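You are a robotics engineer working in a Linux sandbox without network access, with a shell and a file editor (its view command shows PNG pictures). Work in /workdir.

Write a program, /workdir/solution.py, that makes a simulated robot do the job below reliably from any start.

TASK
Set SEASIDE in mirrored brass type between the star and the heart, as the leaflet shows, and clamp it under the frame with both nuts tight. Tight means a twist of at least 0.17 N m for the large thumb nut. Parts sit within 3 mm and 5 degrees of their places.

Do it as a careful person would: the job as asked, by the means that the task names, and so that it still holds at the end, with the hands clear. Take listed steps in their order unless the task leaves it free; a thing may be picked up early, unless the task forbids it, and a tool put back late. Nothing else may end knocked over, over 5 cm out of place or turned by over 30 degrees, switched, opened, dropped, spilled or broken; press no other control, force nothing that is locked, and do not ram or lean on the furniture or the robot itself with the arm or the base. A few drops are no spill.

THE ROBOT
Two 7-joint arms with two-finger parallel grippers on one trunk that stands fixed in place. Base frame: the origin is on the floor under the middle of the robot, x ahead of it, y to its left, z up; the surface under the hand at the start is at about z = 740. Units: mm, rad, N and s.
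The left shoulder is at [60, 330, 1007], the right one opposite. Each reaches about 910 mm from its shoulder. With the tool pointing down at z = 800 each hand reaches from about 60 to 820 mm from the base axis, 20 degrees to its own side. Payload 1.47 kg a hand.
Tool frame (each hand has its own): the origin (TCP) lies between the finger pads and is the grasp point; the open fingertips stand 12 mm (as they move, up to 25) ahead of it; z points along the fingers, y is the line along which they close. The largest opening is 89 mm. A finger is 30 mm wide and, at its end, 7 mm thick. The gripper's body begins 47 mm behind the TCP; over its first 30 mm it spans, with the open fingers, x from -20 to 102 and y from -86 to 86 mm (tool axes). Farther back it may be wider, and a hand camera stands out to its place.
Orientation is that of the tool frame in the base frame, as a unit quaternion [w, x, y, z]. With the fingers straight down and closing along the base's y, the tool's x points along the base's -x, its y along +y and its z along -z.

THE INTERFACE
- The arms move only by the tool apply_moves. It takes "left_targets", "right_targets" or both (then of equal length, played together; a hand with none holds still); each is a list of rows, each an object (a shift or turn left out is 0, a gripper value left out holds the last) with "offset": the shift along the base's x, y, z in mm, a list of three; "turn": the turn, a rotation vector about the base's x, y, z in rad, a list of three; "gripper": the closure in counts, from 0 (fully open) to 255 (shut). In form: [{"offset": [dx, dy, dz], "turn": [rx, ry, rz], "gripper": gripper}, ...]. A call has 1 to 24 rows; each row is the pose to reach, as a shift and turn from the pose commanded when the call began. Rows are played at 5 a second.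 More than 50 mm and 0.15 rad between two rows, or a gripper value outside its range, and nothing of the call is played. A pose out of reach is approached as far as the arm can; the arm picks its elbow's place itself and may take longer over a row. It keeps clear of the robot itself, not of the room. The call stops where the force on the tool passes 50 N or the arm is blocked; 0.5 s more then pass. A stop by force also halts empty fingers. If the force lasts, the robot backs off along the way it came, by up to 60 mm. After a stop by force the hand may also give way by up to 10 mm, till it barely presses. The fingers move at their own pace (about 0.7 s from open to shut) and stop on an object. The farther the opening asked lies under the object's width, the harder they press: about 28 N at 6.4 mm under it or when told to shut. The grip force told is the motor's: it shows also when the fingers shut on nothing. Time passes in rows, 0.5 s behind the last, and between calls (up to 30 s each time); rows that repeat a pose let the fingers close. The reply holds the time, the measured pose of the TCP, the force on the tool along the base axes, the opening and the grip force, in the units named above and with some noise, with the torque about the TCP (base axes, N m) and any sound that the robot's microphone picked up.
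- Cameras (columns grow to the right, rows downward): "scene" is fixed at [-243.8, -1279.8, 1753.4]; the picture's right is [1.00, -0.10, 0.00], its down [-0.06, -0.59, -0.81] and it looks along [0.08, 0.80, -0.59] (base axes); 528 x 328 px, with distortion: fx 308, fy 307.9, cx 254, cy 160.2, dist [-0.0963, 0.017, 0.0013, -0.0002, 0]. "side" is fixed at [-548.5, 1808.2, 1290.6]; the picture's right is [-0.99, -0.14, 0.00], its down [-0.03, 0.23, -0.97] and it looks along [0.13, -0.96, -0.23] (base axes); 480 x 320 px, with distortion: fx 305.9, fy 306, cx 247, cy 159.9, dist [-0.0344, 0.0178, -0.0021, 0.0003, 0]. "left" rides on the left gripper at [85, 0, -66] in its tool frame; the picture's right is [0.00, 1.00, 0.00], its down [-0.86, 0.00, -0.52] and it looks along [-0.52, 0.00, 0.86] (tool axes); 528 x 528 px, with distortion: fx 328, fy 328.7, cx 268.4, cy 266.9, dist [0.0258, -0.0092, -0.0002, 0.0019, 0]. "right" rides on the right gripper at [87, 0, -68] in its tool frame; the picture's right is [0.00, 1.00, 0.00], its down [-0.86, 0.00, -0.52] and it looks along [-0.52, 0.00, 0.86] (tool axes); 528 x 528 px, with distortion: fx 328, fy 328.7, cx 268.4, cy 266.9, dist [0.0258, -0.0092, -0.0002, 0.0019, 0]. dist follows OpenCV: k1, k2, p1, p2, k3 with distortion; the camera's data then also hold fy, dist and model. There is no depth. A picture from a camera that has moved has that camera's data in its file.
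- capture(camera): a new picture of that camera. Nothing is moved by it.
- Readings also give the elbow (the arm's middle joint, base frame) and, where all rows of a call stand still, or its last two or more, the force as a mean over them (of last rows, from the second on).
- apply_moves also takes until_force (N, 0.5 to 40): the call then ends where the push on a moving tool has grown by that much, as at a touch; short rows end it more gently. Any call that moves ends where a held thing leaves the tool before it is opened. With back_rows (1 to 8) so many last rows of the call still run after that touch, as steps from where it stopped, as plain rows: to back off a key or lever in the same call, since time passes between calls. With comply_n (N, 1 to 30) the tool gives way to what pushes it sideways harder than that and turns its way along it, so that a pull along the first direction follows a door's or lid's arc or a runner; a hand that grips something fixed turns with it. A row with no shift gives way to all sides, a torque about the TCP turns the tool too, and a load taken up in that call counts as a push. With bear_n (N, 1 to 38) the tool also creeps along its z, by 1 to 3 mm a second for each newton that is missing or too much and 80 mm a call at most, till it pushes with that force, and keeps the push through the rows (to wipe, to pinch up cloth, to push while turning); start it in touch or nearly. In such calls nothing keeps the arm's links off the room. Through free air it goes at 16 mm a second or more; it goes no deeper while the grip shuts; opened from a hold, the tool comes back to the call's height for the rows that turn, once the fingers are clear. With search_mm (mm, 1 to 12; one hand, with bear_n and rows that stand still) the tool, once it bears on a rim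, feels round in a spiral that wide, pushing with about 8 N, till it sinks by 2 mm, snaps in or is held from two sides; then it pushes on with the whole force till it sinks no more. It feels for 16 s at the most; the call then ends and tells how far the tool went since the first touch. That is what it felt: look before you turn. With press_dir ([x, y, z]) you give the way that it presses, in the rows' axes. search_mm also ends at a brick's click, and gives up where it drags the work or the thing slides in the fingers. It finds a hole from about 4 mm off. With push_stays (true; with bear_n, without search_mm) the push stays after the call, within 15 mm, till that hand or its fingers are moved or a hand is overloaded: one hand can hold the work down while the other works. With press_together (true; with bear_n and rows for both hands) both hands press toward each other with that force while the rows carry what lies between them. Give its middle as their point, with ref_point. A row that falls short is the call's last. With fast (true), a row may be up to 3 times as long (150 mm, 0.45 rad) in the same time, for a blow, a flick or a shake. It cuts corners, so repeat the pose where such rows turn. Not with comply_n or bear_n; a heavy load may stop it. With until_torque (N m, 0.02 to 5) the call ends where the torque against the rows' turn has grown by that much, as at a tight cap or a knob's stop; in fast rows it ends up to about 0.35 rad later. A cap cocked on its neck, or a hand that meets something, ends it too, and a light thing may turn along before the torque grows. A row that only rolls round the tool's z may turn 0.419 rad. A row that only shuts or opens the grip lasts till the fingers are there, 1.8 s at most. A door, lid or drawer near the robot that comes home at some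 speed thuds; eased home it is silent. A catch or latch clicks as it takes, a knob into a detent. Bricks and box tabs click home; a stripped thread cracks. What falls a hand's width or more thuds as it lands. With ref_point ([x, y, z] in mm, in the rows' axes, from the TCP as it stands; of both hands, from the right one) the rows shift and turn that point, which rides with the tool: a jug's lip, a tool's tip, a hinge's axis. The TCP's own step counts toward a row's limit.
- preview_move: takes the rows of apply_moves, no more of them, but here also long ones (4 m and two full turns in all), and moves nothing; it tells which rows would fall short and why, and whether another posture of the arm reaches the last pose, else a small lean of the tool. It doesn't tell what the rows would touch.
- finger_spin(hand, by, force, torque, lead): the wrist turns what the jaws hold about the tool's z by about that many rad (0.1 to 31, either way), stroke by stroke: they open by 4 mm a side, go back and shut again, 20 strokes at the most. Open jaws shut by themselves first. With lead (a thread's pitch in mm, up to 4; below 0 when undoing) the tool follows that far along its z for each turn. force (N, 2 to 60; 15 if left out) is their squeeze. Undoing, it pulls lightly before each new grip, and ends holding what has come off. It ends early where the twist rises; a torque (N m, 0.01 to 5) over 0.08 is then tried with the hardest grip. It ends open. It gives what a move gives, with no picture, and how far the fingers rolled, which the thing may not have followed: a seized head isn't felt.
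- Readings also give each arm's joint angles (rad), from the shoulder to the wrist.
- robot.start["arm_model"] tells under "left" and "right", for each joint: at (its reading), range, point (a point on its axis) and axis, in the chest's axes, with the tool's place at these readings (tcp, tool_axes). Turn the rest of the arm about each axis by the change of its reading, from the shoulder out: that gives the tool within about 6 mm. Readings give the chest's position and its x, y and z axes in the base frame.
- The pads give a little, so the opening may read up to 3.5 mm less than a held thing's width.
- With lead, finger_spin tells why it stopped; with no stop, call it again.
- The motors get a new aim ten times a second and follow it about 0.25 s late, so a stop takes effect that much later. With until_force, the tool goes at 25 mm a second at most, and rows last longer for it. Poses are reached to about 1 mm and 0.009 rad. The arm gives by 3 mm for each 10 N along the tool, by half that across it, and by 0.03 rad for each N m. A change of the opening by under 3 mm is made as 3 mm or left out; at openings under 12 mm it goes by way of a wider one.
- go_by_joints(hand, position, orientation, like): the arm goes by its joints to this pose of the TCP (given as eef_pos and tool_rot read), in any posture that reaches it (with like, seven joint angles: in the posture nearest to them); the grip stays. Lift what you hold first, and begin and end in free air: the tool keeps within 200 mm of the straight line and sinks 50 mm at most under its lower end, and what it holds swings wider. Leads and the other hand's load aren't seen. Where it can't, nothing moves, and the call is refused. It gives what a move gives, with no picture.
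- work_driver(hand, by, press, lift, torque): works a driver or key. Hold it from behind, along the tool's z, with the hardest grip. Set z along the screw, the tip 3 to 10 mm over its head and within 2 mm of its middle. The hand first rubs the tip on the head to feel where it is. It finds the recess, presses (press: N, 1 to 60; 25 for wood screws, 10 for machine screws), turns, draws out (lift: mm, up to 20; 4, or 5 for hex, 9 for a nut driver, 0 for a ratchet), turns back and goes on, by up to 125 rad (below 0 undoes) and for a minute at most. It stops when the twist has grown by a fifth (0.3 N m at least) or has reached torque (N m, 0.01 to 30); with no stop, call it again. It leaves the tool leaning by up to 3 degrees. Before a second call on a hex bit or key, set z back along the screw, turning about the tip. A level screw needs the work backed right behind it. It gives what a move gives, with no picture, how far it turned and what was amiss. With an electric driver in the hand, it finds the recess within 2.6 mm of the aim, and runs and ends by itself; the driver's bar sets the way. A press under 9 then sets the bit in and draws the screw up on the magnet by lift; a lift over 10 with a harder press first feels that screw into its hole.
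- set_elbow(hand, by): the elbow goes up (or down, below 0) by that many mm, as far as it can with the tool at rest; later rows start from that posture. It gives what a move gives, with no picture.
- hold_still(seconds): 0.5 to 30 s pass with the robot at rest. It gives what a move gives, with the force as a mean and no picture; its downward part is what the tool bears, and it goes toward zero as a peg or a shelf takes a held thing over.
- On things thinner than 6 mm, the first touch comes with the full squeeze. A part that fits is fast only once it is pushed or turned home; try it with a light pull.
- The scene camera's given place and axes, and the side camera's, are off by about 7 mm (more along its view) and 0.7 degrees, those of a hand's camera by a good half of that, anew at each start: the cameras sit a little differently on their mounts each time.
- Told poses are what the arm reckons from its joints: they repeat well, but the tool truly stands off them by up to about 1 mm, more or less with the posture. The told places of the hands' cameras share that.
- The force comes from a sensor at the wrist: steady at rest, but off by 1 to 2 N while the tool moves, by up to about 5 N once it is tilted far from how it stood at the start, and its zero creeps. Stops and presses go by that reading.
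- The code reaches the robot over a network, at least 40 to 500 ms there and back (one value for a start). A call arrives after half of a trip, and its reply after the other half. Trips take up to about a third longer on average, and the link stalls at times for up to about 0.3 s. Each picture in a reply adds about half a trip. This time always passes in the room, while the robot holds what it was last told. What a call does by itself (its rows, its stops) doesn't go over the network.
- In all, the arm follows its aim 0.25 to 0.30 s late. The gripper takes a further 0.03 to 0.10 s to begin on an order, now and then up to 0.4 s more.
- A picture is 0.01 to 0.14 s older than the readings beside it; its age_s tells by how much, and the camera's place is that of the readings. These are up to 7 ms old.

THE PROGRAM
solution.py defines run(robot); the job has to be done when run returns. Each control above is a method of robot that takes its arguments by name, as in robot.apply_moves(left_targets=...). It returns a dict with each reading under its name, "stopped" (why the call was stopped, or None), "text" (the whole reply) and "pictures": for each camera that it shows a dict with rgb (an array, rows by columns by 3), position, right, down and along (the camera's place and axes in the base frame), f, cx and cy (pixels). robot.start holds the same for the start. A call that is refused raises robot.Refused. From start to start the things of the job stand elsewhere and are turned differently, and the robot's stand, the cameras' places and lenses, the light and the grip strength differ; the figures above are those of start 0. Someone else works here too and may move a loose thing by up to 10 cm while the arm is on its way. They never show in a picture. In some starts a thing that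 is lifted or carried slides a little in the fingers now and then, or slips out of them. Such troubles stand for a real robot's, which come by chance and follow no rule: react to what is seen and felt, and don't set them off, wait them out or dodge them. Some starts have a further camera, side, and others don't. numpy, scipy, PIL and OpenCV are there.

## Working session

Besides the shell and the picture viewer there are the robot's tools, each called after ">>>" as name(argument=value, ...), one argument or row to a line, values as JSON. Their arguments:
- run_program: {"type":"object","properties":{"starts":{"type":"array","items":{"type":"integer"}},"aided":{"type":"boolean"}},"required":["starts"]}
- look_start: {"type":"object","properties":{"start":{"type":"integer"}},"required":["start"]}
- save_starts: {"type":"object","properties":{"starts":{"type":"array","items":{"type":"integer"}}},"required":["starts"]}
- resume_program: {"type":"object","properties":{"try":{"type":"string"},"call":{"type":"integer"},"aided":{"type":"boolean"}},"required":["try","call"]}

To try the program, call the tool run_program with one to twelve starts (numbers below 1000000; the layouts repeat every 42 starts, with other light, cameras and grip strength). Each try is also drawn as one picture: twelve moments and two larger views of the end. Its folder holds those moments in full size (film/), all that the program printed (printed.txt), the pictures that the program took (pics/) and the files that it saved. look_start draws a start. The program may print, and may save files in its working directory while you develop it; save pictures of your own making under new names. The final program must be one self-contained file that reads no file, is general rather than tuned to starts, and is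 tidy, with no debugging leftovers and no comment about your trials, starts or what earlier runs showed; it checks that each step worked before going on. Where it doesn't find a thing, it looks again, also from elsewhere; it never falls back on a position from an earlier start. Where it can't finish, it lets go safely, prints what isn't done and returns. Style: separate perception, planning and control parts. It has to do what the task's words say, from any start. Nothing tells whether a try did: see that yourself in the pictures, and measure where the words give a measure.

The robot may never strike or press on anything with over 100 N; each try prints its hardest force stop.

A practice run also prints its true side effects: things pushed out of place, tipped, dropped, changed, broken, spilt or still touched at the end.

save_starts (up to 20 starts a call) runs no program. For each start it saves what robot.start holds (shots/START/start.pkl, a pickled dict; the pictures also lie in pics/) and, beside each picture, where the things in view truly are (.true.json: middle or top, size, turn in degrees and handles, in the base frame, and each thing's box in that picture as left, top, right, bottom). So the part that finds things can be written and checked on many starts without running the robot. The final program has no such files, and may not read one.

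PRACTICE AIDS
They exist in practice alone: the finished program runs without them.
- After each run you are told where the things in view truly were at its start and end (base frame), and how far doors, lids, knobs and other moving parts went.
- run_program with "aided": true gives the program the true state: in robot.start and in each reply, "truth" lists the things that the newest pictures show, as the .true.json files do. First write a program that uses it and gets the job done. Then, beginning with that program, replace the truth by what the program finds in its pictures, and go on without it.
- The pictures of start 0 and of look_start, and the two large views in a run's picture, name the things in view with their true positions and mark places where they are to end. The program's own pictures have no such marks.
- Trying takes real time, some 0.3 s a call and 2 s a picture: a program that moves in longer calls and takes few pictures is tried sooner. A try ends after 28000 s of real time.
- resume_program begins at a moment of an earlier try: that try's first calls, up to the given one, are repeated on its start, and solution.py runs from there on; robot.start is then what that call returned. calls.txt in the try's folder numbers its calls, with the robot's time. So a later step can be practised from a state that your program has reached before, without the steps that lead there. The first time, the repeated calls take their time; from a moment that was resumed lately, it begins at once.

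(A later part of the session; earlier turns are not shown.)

```bash
cd /workdir/dev && cat src/d_glyphs.py src/e_things.py
```

```text
# ======================================================================================
# Perception: types
# ======================================================================================

@lru_cache(None)
def glyph_raster(glyph, blur):
    """The raised strokes of a glyph on a raster of 0.1 mm, blurred by that many mm."""
    points = sheet(26, 26, 0.1)
    if glyph in LETTERS:
        image = np.clip((STROKE - distance_to_lines(LETTERS[glyph], points)) / 0.1 + 0.5, 0, 1)
    else:
        image = np.zeros(points.shape[:2], np.uint8)
        corners = np.round((ornament_outline(glyph) + 13) * 160).astype(np.int32)
        cv2.fillPoly(image, [corners], 1, shift=4)
    return cv2.GaussianBlur(image.astype(np.float32), (0, 0), blur * 10)


def glyph_image(glyph, points, blur):
    at = ((points[..., :2] + 13) * 10).astype(np.float32)
    return cv2.remap(glyph_raster(glyph, round(blur, 1)), at[..., 0], at[..., 1], cv2.INTER_LINEAR)


@lru_cache(None)
def glyph_bank():
    """Every glyph at every turn, as unit templates on a disc, on a raster of 1 mm."""
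    points = sheet(18, 18, 1.0)
    disc = norm(points, axis=-1) < 9.3
    labels = [(glyph, yaw) for glyph in GLYPHS for yaw in radians(np.arange(0, 360, 12))]
    bank = np.array([glyph_image(glyph, placed(turn(z=-yaw), points), 0.8)[disc]
                     for glyph, yaw in labels])
    bank -= bank.mean(1, keepdims=True)
    return labels, bank / norm(bank, axis=1, keepdims=True), disc


def fit_glyph(view, glyph, pose):
    """Slides and turns a type in the plane of its glyph till that matches the picture."""
    step = 0.4
    points = sheet(16.8, 16.8, step)
    blur = np.clip(0.2 + 0.6 * view.pixel_size(pose[:3, 3]), 0.3, 1.2)
    model = glyph_image(glyph, points, blur)
    along_y, along_x = np.gradient(model, step)
    x, y = points[..., 0], points[..., 1]
    used = (glyph_image(glyph, points, 0.9) > 0.06) | (np.hypot(x, y) < 7.2)
    terms = np.stack([model, along_x, along_y, x * along_y - y * along_x,
                      np.ones_like(x), x * model, y * model], -1)[used]
    solver = np.linalg.pinv(terms)
    for _ in range(12):
        seen = view.sample(view.rgb[..., 1], placed(pose, points + (0, 0, TYPE_HEIGHT)))[used]
        weights = solver @ seen
        if weights[0] < 3:
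            return Type(glyph, pose, 0.0)
        dx, dy, dyaw = np.clip(-weights[1:4] / weights[0], (-1, -1, -0.15), (1, 1, 0.15))
        pose = pose @ level(dx, dy, 0, dyaw)
        if np.hypot(dx, dy) + 6 * abs(dyaw) < 0.01:
            break
    return Type(glyph, pose, np.corrcoef(seen, model[used])[0, 1])


def face_colours(view, found):
    """The colours where the dark square face round this glyph has to lie."""
    points = sheet(16.4, 16.4, 0.4)
    rim = (np.abs(points).max(-1) > 5.5) & (glyph_image(found.glyph, points, 0.9) < 0.02)
    return view.sample(view.rgb, placed(found.pose, points + (0, 0, TYPE_FACE_Z)))[rim]


def is_type(view, found):
    corners = placed(found.pose, sheet(17, 17, 8.5) + (0, 0, TYPE_HEIGHT))
    red, _, blue = np.median(face_colours(view, found), 0)
    return found.score > 0.87 and red < 2 * blue + 8 and view.shows(corners).all()


def square_star(view, star):
    """Of the five turns that fit a star, the one in which its square face fits too."""
    def unevenness(found):
        colours = face_colours(view, found)
        return np.mean(np.abs(colours - np.median(colours, 0)))
    middle = shift(y=STAR_MIDDLE)
    return min((Type('star', star.pose @ middle @ turn(z=k * 2 * pi / 5) @ inv(middle), star.score)
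                for k in range(5)), key=unevenness)


def find_types(view, floor_z):
    """The upright types in a picture, taken to stand at this height."""
    labels, bank, disc = glyph_bank()
    points, green, shown = top_view(view, view.rgb[..., 1], floor_z + TYPE_HEIGHT, 1.0)
    windows = np.lib.stride_tricks.sliding_window_view(np.pad(green, 9), disc.shape)
    strokes = cv2.morphologyEx(green, cv2.MORPH_TOPHAT, np.ones((13, 13), np.uint8))
    darkest = cv2.erode(green, np.ones((13, 13), np.uint8))
    promising = cv2.blur(strokes, (11, 11)) > 0.15 * darkest + 4
    near = view.pixel_size(points) < 1.5
    rows, columns = np.nonzero(promising & near & (cv2.erode(shown.astype(np.uint8), np.ones((13, 13))) > 0))
    scores, best = np.zeros((2, *points.shape[:2]), np.float32)
    for part in np.array_split(np.arange(len(rows)), len(rows) // 8000 + 1):
        patches = windows[rows[part], columns[part]][:, disc]
        patches -= patches.mean(1, keepdims=True)
        match = patches @ bank.T / (norm(patches, axis=1, keepdims=True) + 1e-3)
        scores[rows[part], columns[part]] = match.max(1, initial=0)
        best[rows[part], columns[part]] = match.argmax(1)
    peaks = (scores > 0.62) & (scores == cv2.dilate(scores, np.ones((19, 19), np.uint8)))
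    types = []
    for row, column in zip(*np.nonzero(peaks)):
        x, y, _ = points[row, column]
        match = (bank @ windows[row, column][disc]).reshape(len(GLYPHS), -1)
        guesses = [labels[k] for k in np.argsort(-match.ravel())[:6]]
        found = max((fit_glyph(view, glyph, level(x, y, floor_z, yaw)) for glyph, yaw in guesses),
                    key=lambda t: t.score)
        if found.glyph == 'star':
            found = square_star(view, found)
        if is_type(view, found):
            types.append(found)
    return types


# ======================================================================================
# Perception: holder, frame and nuts
# ======================================================================================

def within(points, length, width):
    return (np.abs(points[..., 0]) <= length / 2) & (np.abs(points[..., 1]) <= width / 2)


def find_bar(view, likeness, z, size, window):
    """The level pose at which a bar of this size best fills what is like it, and how well."""
    step = 2.5
    points, values, _ = top_view(view, likeness.astype(np.float32), z, step)
    best = (-1.0, None)
    for yaw in radians(np.arange(0, 180, 3)):
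        local = placed(turn(z=-yaw), sheet(size[0] + 40, size[0] + 40, step))
        inside = within(local, *size) & ~within(local, *window)
        around = within(local, size[0] + 32, size[1] + 32) & ~within(local, size[0] + 10, size[1] + 10)
        kernel = (inside / inside.sum() - around / around.sum()).astype(np.float32) / 2
        _, score, _, (column, row) = cv2.minMaxLoc(
            cv2.filter2D(values, -1, kernel, borderType=cv2.BORDER_CONSTANT))
        if score > best[0]:
            best = (score, level(*points[row, column], yaw))
    return best


def outline(view, pose, sides):
    """The edges that bound a part in this view.

    Each side is (axis, half length, profile); its profile lists corners as (offset, height).
    """
    camera = placed(inv(pose), view.pose[:3, 3])
    segments = []
    for axis, half, profile in sides:
        out, along = np.eye(3)[axis], np.eye(3)[1 - axis]
        for sign in (-1, 1):
            offset, z = max(profile, key=lambda c: (c[0] - sign * camera[axis]) / (camera[2] - c[1]))
            middle = sign * offset * out + (0, 0, z)
            segments.append((middle - half * along, middle + half * along, sign * out))
    edges = Edges.of(segments, 1.5)
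    margins = [view.shows(placed(pose, edges.points + side * edges.lighter)) for side in (-2, 2)]
    return edges.only(margins[0] & margins[1])


def fit_part(view, image, pose, sides, spread, reach):
    """Refines a part's pose on its outline.  Gives the pose, and the edge points that were found."""
    for reaches in ((reach, reach / 2 + 1), (2.5, 2)):
        edges = outline(view, pose, sides)
        if len(edges.points) < 30:
            return pose, 0.0, edges
        values, found = edges.fit(view, image, lambda v: inv(pose @ nudge(v * spread)) @ view.pose, 6, reaches)
        pose = pose @ nudge(values * spread)
    return pose, found.mean(), edges.only(found)


def ends_seen(edges):
    """How many of a bar's two ends are among these edge points."""
    across = np.abs(edges.lighter[:, 0]) > 0.5
    return sum(np.sum(across & (end * edges.points[:, 0] > 0)) >= 6 for end in (-1, 1))


# The holder's polished flanks mirror the table, so its grey ends at their upper edges.
HOLDER_SIDES = [(1, 119, [(26, POCKET_Z), (18, RIM_Z)]),
                (0, 16, [(126, POCKET_Z), (124, RIM_Z)])]
FRAME_SIDES = [(1, 118, [(22, 0), (22, FRAME_HEIGHT)]),
               (0, 16, [(125, 0), (125, FRAME_HEIGHT)]),
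               (0, 7, [(-FRAME_WINDOW[0] / 2, 0), (-FRAME_WINDOW[0] / 2, FRAME_HEIGHT)])]


def greyness(view):
    """One on grey things, minus one on the wooden table and on brass."""
    return np.clip((view.camera.wood_warmth - 0.05 - view.warmth) / 0.025, -1, 1)


def floor_under(view, pose, radius):
    """The height of what a thing stands on, by the colour round it: a grey board or the table."""
    points = placed(at_height(pose, BOARD_Z), ring(radius, 1).points)
    grey = view.sample(greyness(view).astype(np.float32), points[None])[0] > 0
    return BOARD_Z if grey[view.shows(points)].sum() > 0.35 * view.shows(points).sum() else TABLE_Z


def moved_to_floor(view, pose, height, floor_z):
    """The pose, moved along the line of sight to its top till it stands on that floor."""
    eye, top = view.pose[:3, 3], placed(pose, (0, 0, height))
    return shift(*(top - eye) * (floor_z - pose[2, 3]) / (top[2] - eye[2])) @ pose


def standing_types(view):
    """The types that stand on a board or on the table."""
    types = []
    for found in find_types(view, BOARD_Z):
        floor_z = floor_under(view, found.pose, 23)
        types.append(fit_glyph(view, found.glyph, moved_to_floor(view, found.pose, TYPE_HEIGHT, floor_z)))
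    return types


def fit_holder(view, pose, reach=6):
    """As fit_part.  The holder's place along its length stays as it is unless an end is seen."""
    image = view.rgb[..., 0] - view.rgb[..., 2]
    fitted, share, edges = fit_part(view, image, pose, HOLDER_SIDES, (5, 5, 0, 0, 0, 0.03), reach)
    if not ends_seen(edges):
        fitted = fitted @ shift(x=(inv(fitted) @ pose)[0, 3])
    return fitted, share, edges


def find_holder(view):
    score, pose = find_bar(view, greyness(view), TABLE_Z + POCKET_Z, HOLDER_SIZE, window=(192, 30))
    if score < 0.72:
        return None
    pose, share, edges = fit_holder(view, pose @ shift(z=-POCKET_Z))
    return pose if share > 0.55 and ends_seen(edges) == 2 else None


def shows_label(view, holder):
    """Whether the red FRONT label is seen on this side of the holder."""
    flank = holder @ shift(0, -HOLDER_SIZE[1] / 2, POCKET_Z / 2) @ turn(x=pi / 2)
    points = placed(flank, sheet(80, 30, 1.0))
    red, green, blue = np.moveaxis(view.sample(view.rgb, points), -1, 0)
    label = (red > 1.35 * green) & (red - green > 2 * (green - blue)) & view.shows(points)
    return label.sum() > 150 and placed(inv(flank), view.pose[:3, 3])[2] > 0


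def fit_frame(view, pose, reach=6):
    """As fit_part, for the frame at rest: shadows fringe it, so its tilt is left alone."""
    return fit_part(view, view.grey, pose, FRAME_SIDES, (5, 5, 2, 0, 0, 0.03), reach)


def fit_held_frame(view, pose, reach=12):
    return fit_part(view, view.grey, pose, FRAME_SIDES, (3, 1, 5, 0.01, 0.04, 0.01), reach)


def find_frame(view):
    surround = cv2.morphologyEx(cv2.blur(view.grey, (5, 5)), cv2.MORPH_CLOSE, np.ones((121, 121), np.uint8))
    darkness = np.clip((0.55 - view.grey / (surround + 1)) / 0.1, -1, 1)
    score, pose = find_bar(view, darkness, BOARD_Z + 12, FRAME_SIZE, FRAME_WINDOW)
    if score < 0.55:
        return None
    pose, share, edges = fit_frame(view, pose @ shift(z=-FRAME_HEIGHT))
    return pose if share > 0.6 and ends_seen(edges) == 2 else None


def ring(radius, lighter):
    angle = np.linspace(0, 2 * pi, 36, endpoint=False)
    out = np.c_[np.cos(angle), np.sin(angle), np.zeros(36)]
    return Edges(radius * out, out[:, [1, 0, 2]] * (-1, 1, 0), lighter * out)


def fit_nut(view, pose, spread=(2, 2, 0)):
    """Refines a nut's place on its bore and the rim of its top; None if they aren't there."""
    top = pose @ shift(z=NUT_HEIGHT)
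    colour = np.median(view.sample(view.rgb, placed(top, ring(8, 1).points)[None])[0], 0)
    unlike = np.minimum(norm(view.rgb - colour, axis=-1), 0.45 * norm(colour)).astype(np.float32)
    bore, rim = ring(NUT_BORE / 2, -1), ring(NUT_WIDTH / 2, 1)
    edges = Edges(*(np.vstack(pair) for pair in zip(vars(bore).values(), vars(rim).values())))
    reach = 1.5 / view.pixel_size(top[:3, 3]) + 1
    values, found = edges.fit(view, unlike, lambda v: inv(top @ shift(*v * spread)) @ view.pose, 3, (reach, 2, 2))
    return pose @ shift(*values * spread) if found.mean() > 0.55 else None


def find_nuts(view, floor_z):
    """The nuts that stand at this height: brass discs with a dark bore."""
    step = 1.0
    points, red, shown = top_view(view, view.rgb[..., 0], floor_z + NUT_HEIGHT, step)
    radius = norm(sheet(24, 24, step), axis=-1)

    def mean_over(image, chosen):
        return cv2.filter2D(image.astype(np.float32), -1, (chosen / chosen.sum()).astype(np.float32))

    face = (radius > 4.5) & (radius < 10.5)
    brass = view.sample(view.warmth, points) > view.camera.wood_warmth + 0.04
    level_red = mean_over(red, face) + 1
    unevenness = np.sqrt(np.maximum(mean_over(red ** 2, face) - (level_red - 1) ** 2, 0)) / level_red
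    score = (1 - mean_over(red, radius < 2.1) / level_red - 2 * unevenness) * (mean_over(brass & shown, face) > 0.9)
    peaks = (score > 0.12) & (score == cv2.dilate(score, np.ones((21, 21), np.uint8)))
    nuts = [fit_nut(view, shift(*point) @ shift(z=-NUT_HEIGHT)) for point in points[peaks]]
    return [nut for nut in nuts if nut is not None]


def standing_nuts(view):
    """The nuts that stand on a board or on the table."""
    return [moved_to_floor(view, nut, NUT_HEIGHT, floor_under(view, nut, 22)) for nut in find_nuts(view, BOARD_Z)]
```

```bash
cd /workdir/dev && cat src/f_bench.py src/g_planning.py src/h_control.py
```

```text
# ======================================================================================
# Perception: what is known of the table
# ======================================================================================

def pocket(holder, place):
    return holder @ shift((place - (len(ROW) - 1) / 2) * POCKET_PITCH, 0, POCKET_Z)


def types_in_pockets(view, holder, slack):
    """For each place seen to hold its type the right way round, how far that is from the pocket's middle."""
    offsets = {}
    for found in find_types(view, holder[2, 3] + POCKET_Z):
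        period = pi if found.glyph in HALF_TURN_GLYPHS else 2 * pi
        for place, glyph in enumerate(ROW):
            offset = inv(pocket(holder, place)) @ found.pose
            if glyph == found.glyph and norm(offset[:2, 3]) < slack and abs(wrap(yaw_of(offset), period)) < radians(5):
                offsets[place] = offset[:2, 3]
    return offsets


def align_to_row(view, holder, offsets):
    """The holder's pose as its types tell it.  Those seen from straight above count most."""
    places = np.array(list(offsets))
    along, across = np.array(list(offsets.values())).T
    points = np.array([pocket(np.eye(4), place)[:3, 3] for place in places])
    sizes = view.pixel_size(placed(holder, points + (0, 0, TYPE_HEIGHT)))
    weights = (sizes.min() / sizes) ** 2
    slope = 0.0
    if np.ptp(places) >= 4:
        slope = np.polyfit(points[:, 0], across, 1, w=weights)[0]
    return holder @ level(np.average(along, weights=weights ** 6),
                          np.average(across - slope * points[:, 0], weights=weights), 0, slope)


class Bench:
    """The places of the parts, as last seen."""

    def __init__(self):
        self.holder = None
        self.frame = None
        self.types = []     # the loose ones
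        self.nuts = []
        self.back = 0.0     # the x behind which the table isn't known to be free

    def off_holder(self, pose):
        return self.holder is None or not within(placed(inv(self.holder), pose[:3, 3]), *np.add(HOLDER_SIZE, 10))

    @staticmethod
    def is_stale(view, pose, seen):
        """Whether this view shows a place well enough to replace what was known of it."""
        points = placed(pose, sheet(36, 36, 18) + (0, 0, TYPE_FACE_Z))
        plain = view.shows(points).all() and view.pixel_size(pose[:3, 3]) < 1.0
        return plain or any(apart(pose, other) < 15 for other in seen)

    def note_types(self, view):
        seen = [t for t in standing_types(view) if self.off_holder(t.pose)]
        self.types = seen + [t for t in self.types if not self.is_stale(view, t.pose, [s.pose for s in seen])]

    def note_nuts(self, view):
        seen = [nut for nut in standing_nuts(view) if self.off_holder(nut)]
        self.nuts = seen + [nut for nut in self.nuts if not self.is_stale(view, nut, seen)]

    def note_row(self, view, covered=False):
        """Refines the holder's pose.  Gives the places whose types are seen to sit right, or None
        if the holder isn't where it was.  If the frame covers its edges, the types alone tell.
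        """
        holder = self.holder
        if not covered:
            holder, share, _ = fit_holder(view, holder)
            note('holder', holder, share)
            if share < 0.6:
                return None
        offsets = types_in_pockets(view, holder, 5)
        if offsets:
            middle = np.median(list(offsets.values()), 0)
            note('row', *(f'{place}:{x:.1f},{y:.1f}' for place, (x, y) in offsets.items()))
            offsets = {place: offset for place, offset in offsets.items() if norm(offset - middle) < 2.2}
        self.holder = align_to_row(view, holder, offsets) if offsets else holder
        return set(offsets)

    def forget(self, pose):
        self.types = [t for t in self.types if apart(t.pose, pose) > 1]
        self.nuts = [nut for nut in self.nuts if apart(nut, pose) > 1]

    def obstacles(self):
        """Each as its pose and its length and width."""
        return [*((t.pose, (TYPE_BODY, TYPE_BODY)) for t in self.types),
                *((nut, (NUT_WIDTH, NUT_WIDTH)) for nut in self.nuts), (self.holder, HOLDER_SIZE)]


# ======================================================================================
# Planning
# ======================================================================================

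SAFE_Z = 857.0          # TCP height from which the empty hand may travel by its joints
CARRY_Z = 790.0         # height of the underside of a carried part
WORK_X = 400.0
LONGEST_STRETCH = 643.0     # from shoulder to wrist
LOOK_RAY = np.array([-np.sin(0.15), 0, np.cos(0.15)])   # tool axes; clear of the fingers
FINGER_WIDTH = 32.0
FINGER_THICKNESS = 9.0
HAND_CORNERS = [(104, -30, -47), (104, 30, -47), (115, 0, -67), (0, -86, -47), (0, 86, -47)]


class Kinematics:
    """Tells whether, and with which joint angles, an arm reaches a pose with its elbow up."""

    def __init__(self, start, side):
        model = start['arm_model'][side]
        chest = np.array(start['chest position'])
        self.sign = 1 if side == 'left' else -1
        self.rest = np.array(model['at'])
        self.limits = np.array(model['range']).T + [[0.08], [-0.08]]
        self.points = np.array(model['point']) + chest
        self.axes = np.array(model['axis']) / norm(model['axis'], axis=1, keepdims=True)
        self.tool = shift(*(model['tcp'] + chest))
        self.tool[:3, :3] = Rotation.from_matrix(np.array(model['tool_axes']).T).as_matrix()
        self.shoulder = self.points[1]

    def bearing(self, pose):
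        return np.arctan2(*(pose[:3, 3] - self.shoulder)[1::-1])

    def roll(self, pose):
        """About the angle of the last joint."""
        return wrap(self.sign * (yaw_of(pose @ DOWN) - self.bearing(pose)) - pi)

    def rolled(self, pose, roll):
        """A downward tool at the place of this pose, with the last joint at about that angle."""
        return shift(*pose[:3, 3]) @ attitude(self.bearing(pose) + self.sign * (roll + pi))

    def forward(self, angles):
        moved, points, axes = np.eye(4), [], []
        for point, axis, angle in zip(self.points, self.axes, angles - self.rest):
            points.append(placed(moved, point))
            axes.append(moved[:3, :3] @ axis)
            moved = moved @ shift(*point) @ turn(*axis * angle) @ shift(*-point)
        return moved @ self.tool, np.array(points), np.array(axes)

    def solve(self, pose):
        """Joint angles for this pose, or None."""
        angles = np.array([-self.sign * self.bearing(pose), 0.3, 0, 1.3, 0, 1.0, self.roll(pose)])
        for _ in range(40):
            reached, points, axes = self.forward(angles)
            error = np.r_[pose[:3, 3] - reached[:3, 3], 300 * turn_between(reached, pose)]
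            if norm(error) < 0.5:
                in_range = np.all((angles > self.limits[0]) & (angles < self.limits[1]))
                return angles if in_range and norm(points[5] - self.shoulder) < LONGEST_STRETCH else None
            jacobian = np.vstack([np.cross(axes, reached[:3, 3] - points).T, 300 * axes.T])
            jacobian[:, 2] = 0
            step = jacobian.T @ np.linalg.solve(jacobian @ jacobian.T + 25 * np.eye(6), error)
            angles = angles + step / max(1, np.abs(step).max() / 0.3)
        return None

    def reaches(self, *poses):
        return all(self.solve(pose) is not None for pose in poses)

    def swing(self, start, goal):
        """The turn about the vertical from start to goal that keeps the wrist within its range."""
        direct = wrap(yaw_of(goal) - yaw_of(start))
        if abs(direct) < 0.1:
            return direct
        return self.sign * (self.roll(goal) - self.roll(start)) + self.bearing(goal) - self.bearing(start)


def straight_path(start, goal, swing, step, angle_step):
    """Evenly spaced poses that lead from start to goal, turning by swing about the vertical."""
    way = goal[:3, 3] - start[:3, 3]
    tilt = turn_between(start, turn(z=-swing) @ goal)
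    count = int(max(norm(way) / step, (abs(swing) + norm(tilt)) / angle_step)) + 1
    path = []
    for share in np.arange(1, count + 1) / count:
        pose = turn(z=share * swing) @ turn(*share * tilt) @ start
        pose[:3, 3] = start[:3, 3] + share * way
        path.append(pose)
    return path


def attitude(yaw, lean=0.0):
    """A downward tool, turned about the vertical and leant about the line its fingers close along."""
    return turn(z=yaw) @ turn(y=lean) @ DOWN


def looking_at(point, tool, camera):
    """The tool, shifted at its height till its camera looks nearly straight down on the point."""
    eye = placed(tool, camera.mount[:3, 3])
    ray = tool[:3, :3] @ LOOK_RAY
    seen = eye + ray * (point[2] - eye[2]) / ray[2]
    return shift(*(point - seen)) @ tool


def grip_pose(x, tip_z, yaw, lean, width):
    """A grip in the part's frame, by the place of the middle of the fingertips and their lowest corner."""
    lowest = FINGER_WIDTH / 2 * abs(np.sin(lean))
    return shift(x, 0, tip_z + lowest) @ attitude(yaw, lean) @ shift(z=-fingertip(width))


def clearance(points, obstacles):
    """Least horizontal distance of the points from things given as (pose, (length, width))."""
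    least = np.inf
    for pose, size in obstacles:
        outside = np.abs(placed(inv(pose), points)[..., :2]) - np.array(size) / 2
        least = min(least, norm(np.maximum(outside, 0), axis=-1).min())
    return least


def finger_room(tool, opening, obstacles):
    tip = fingertip(opening)
    end = sheet(FINGER_WIDTH, FINGER_THICKNESS, 2.25).reshape(-1, 3)
    points = [end + (0, side * (opening + FINGER_THICKNESS) / 2, z) for side in (-1, 1) for z in (tip, tip - 15)]
    return clearance(placed(tool, np.vstack(points)), obstacles)


def overhang(tool, back):
    """How far the hand's body passes a wall that rises from x = back and leans away like the leaflet."""
    corners = placed(tool, HAND_CORNERS)
    return max(0.0, np.max(corners[:, 0] - back - 0.5 * (corners[:, 2] - TABLE_Z)))


@dataclass
class Grip:
    """A way to take a part."""
    part: np.ndarray        # where the part is
    hold: np.ndarray        # the tool in the part's frame
    width: float
    opening: float
    cost: float
    goal: np.ndarray = None     # where the part is to go

    @property
    def tool(self):
        return self.part @ self.hold

    @property
    def hover(self):
        return at_height(self.tool, SAFE_Z)


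def best_grip(grips, arm, bench, goals):
    """The cheapest grip that has room and is within reach, also at one of the part's goals; or None."""
    kinematics = arm.kinematics
    rated = []
    for grip in grips:
        others = [obstacle for obstacle in bench.obstacles() if apart(obstacle[0], grip.part) > 1e-6]
        room = finger_room(grip.tool, grip.opening, others)
        if room < 1.5:
            continue
        detour = min(2.0, 0.05 * apart(arm.aim, grip.tool)) + min(2.0, norm(turn_between(arm.aim, grip.tool)))
        cost = grip.cost + 2 * max(0, 6 - room) + overhang(grip.tool, bench.back) + detour
        rated += [(cost + 2 * abs(kinematics.swing(grip.tool, goal @ grip.hold)), replace(grip, goal=goal))
                  for goal in goals]
    for cost, grip in sorted(rated, key=lambda pair: pair[0]):
        if kinematics.reaches(grip.hover, grip.tool, grip.goal @ grip.hold):
            return replace(grip, cost=cost)
    return None


def setting_grips(found):
    """Grips that set a type beside its neighbour: the fingers stand out toward the empty pockets."""
    flips = (0, pi) if found.glyph in HALF_TURN_GLYPHS else (0,)
    return [Grip(found.pose @ turn(z=flip), grip_pose(7 + 0.2 * abs(lean), 10, yaw, radians(lean), TYPE_BODY),
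                 TYPE_BODY, opening, 2 * abs(lean) + 30 - opening)
            for flip in flips for yaw in (0, pi) for lean in (0, -4, 4, -8, 8) for opening in (30, 25)]


def fetching_grips(found):
    """Grips that only bring a type to where it is easier to take."""
    return [Grip(found.pose, turn(z=yaw) @ grip_pose(x, 9, 0, radians(lean), TYPE_BODY),
                 TYPE_BODY, opening, abs(lean) + abs(x) + 30 - opening)
            for yaw in np.arange(4) * pi / 2 for x in (0, -8, 8, -14, 14)
            for lean in (0, -7, 7, -14, 14, -21, 21, -28, 28) for opening in (30, 24)]


def holder_grips(holder):
    return [Grip(holder, grip_pose(x, 3.5, yaw, radians(lean), HOLDER_SIZE[1]), HOLDER_SIZE[1], 72,
                 2 * abs(lean) + 0.3 * abs(x))
            for yaw in (0, pi) for x in (0, -25, 25, -50, 50, -75, 75) for lean in (0, -7, 7, -14, 14)]


def frame_grips(frame):
    """Grips a little off the frame's middle, so that the camera sees one of its ends."""
    floor_z = BOARD_Z if frame[2, 3] > BOARD_Z - 3 else TABLE_Z
    tip_z = max(floor_z + 1.2 - frame[2, 3], -6)
    return [Grip(frame @ turn(z=flip), grip_pose(-x, tip_z, 0, radians(lean), FRAME_SIZE[1]), FRAME_SIZE[1], 60,
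                 3 * abs(lean) + 0.3 * abs(x - 28))
            for flip in (0, pi) for x in (28, 14, 42) for lean in (0, -5, 5, -10, 10)]


# A nut is held by the top of its head alone, so that the turning fingers pass over the types.
NUT_HOLD = grip_pose(0, NUT_HEIGHT - 7, 0, 0, NUT_WIDTH)
NUT_OPENING = 37


def nut_grips(nut):
    return [Grip(nut @ turn(z=yaw), NUT_HOLD, NUT_WIDTH, NUT_OPENING, 0)
            for yaw in radians(np.arange(0, 360, 30))]


def free_spot(bench, arm):
    """A place on the bare table, on the arm's side of the holder, to put a small part down."""
    sign = arm.kinematics.sign
    spots = [level(x, bench.holder[1, 3] + sign * y, TABLE_Z, yaw_of(bench.holder))
             for y in (200, 270) for x in (WORK_X, WORK_X - 70)]
    return max(spots, key=lambda spot: min(55, clearance(spot[None, :3, 3], bench.obstacles())))


# ======================================================================================
# Control
# ======================================================================================

class Setback(Exception):
    """A step went wrong; another attempt may put it right."""


class Arm:
    """One arm with its gripper and its camera."""

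    def __init__(self, robot, side):
        self.robot = robot
        self.side = side
        self.reply = robot.start
        self.kinematics = Kinematics(robot.start, side)
        self.camera = Camera(robot.start['pictures'][side], self.pose)
        self.aim = self.pose    # the commanded pose, from which rows are counted
        self.load = None        # the grip by which a part is being carried

    @property
    def pose(self):
        w, x, y, z = self.reply[f'{self.side}_tool_rot']
        pose = shift(*self.reply[f'{self.side}_eef_pos'])
        pose[:3, :3] = Rotation.from_quat([x, y, z, w]).as_matrix()
        return pose

    @property
    def opening(self):
        return self.reply[f'{self.side}_gripper_width']

    def holds(self, width):
        return -4 < self.opening - width < 2.5

    def call(self, control, **arguments):
        """Runs a control of the robot and gives the reason why it stopped, if any."""
        try:
            self.reply = getattr(self.robot, control)(**arguments)
        except self.robot.Refused as refusal:
            raise Setback(f'{control} was refused: {refusal}') from refusal
        if self.load and self.opening < self.load.width / 2:
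            self.load, self.aim = None, self.pose
            raise Setback(f'a part slipped out of the {self.side} hand')
        return self.reply['stopped']

    def rows(self, rows, **options):
        return self.call('apply_moves', **{f'{self.side}_targets': rows}, **options)

    def look(self):
        self.call('hold_still', seconds=0.5)
        picture = self.robot.capture(camera=self.side)['pictures'][self.side]
        return View(picture, self.camera, self.pose, self.opening)

    def open(self, opening):
        self.load = None
        if abs(opening - self.opening) > 1:
            self.rows([{'gripper': int(np.clip(round((89.2 - opening) / 0.3525), 0, 255))}])

    def shut_on(self, width):
        self.rows([{'gripper': 255}])
        if not self.holds(width):
            raise Setback(f'the {self.side} hand missed its grip')

    def play(self, path, **options):
        """Goes through these poses and gives the reason why it stopped early, if it did."""
        for first in range(0, len(path), 20):
            part = path[first:first + 20]
            stopped = self.rows([{'offset': (pose[:3, 3] - self.aim[:3, 3]).tolist(),
                                  'turn': turn_between(self.aim, pose).tolist()} for pose in part], **options)
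            if stopped:
                self.aim = self.pose
                return stopped
            self.aim = part[-1]
        return None

    def move(self, goal, step=35.0, angle_step=0.14):
        """Goes straight to the goal, with or without a load."""
        swing = self.kinematics.swing(self.aim, goal)
        stopped = self.play(straight_path(self.aim, goal, swing, step, angle_step))
        if stopped or norm(self.pose[:3, 3] - goal[:3, 3]) > 8:
            self.aim = self.pose
            raise Setback(f'the {self.side} hand fell short: {stopped or "out of reach"}')

    def rise(self, z):
        if self.aim[2, 3] < z - 1:
            self.move(at_height(self.aim, z), step=20)

    def travel(self, goal):
        """Takes the empty hand to a goal at or over the safe height."""
        angles = self.kinematics.solve(goal)
        if angles is None:
            raise Setback(f'a pose is out of reach of the {self.side} hand')
        self.rise(SAFE_Z)
        x, y, z, w = Rotation.from_matrix(goal[:3, :3]).as_quat().tolist()
        stopped = self.call('go_by_joints', hand=self.side, position=goal[:3, 3].tolist(),
                            orientation=[w, x, y, z], like=angles.tolist())
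        self.aim = self.pose if stopped else goal
        if stopped:
            raise Setback(f'the {self.side} hand was stopped: {stopped}')

    def lower(self, z, force, slow=10.0, beyond=0.0):
        """Goes straight down to this height or that far beyond, slowly at the end, or till it meets the force.

        Returns how far above the height it ended.
        """
        start = self.aim
        heights = np.r_[np.arange(z + slow, start[2, 3] - 1, 5.0)[::-1],
                        np.arange(z - beyond, min(z + slow, start[2, 3]) - 0.5, 2.0)[::-1]]
        if self.play([at_height(start, height) for height in heights], until_force=force):
            if apart(self.aim, start) < 2:
                self.aim = at_height(start, self.aim[2, 3])
        return self.pose[2, 3] - z

    def feel_in(self, force, width):
        """Bears down and feels round in a spiral till the held part sinks into its place."""
        self.rows([{}] * 3, bear_n=force, search_mm=width, press_dir=[0, 0, -1])
        self.aim = self.pose

    def twist(self, angle, step, sink=0.0, **options):
        """Turns the downward tool clockwise on the spot.  Tells whether it was stopped."""
        start = self.aim
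        goal = shift(z=-sink) @ start @ turn(z=angle)
        stopped = self.play(straight_path(start, goal, -angle, 50, step), **options)
        if stopped:
            self.aim = shift(*start[:2, 3], self.aim[2, 3]) @ attitude(yaw_of(self.aim @ DOWN))
        return bool(stopped)

    def roll_to(self, roll, z):
        self.twist(self.kinematics.sign * (self.kinematics.roll(self.aim) - roll), 0.4, self.aim[2, 3] - z)
```

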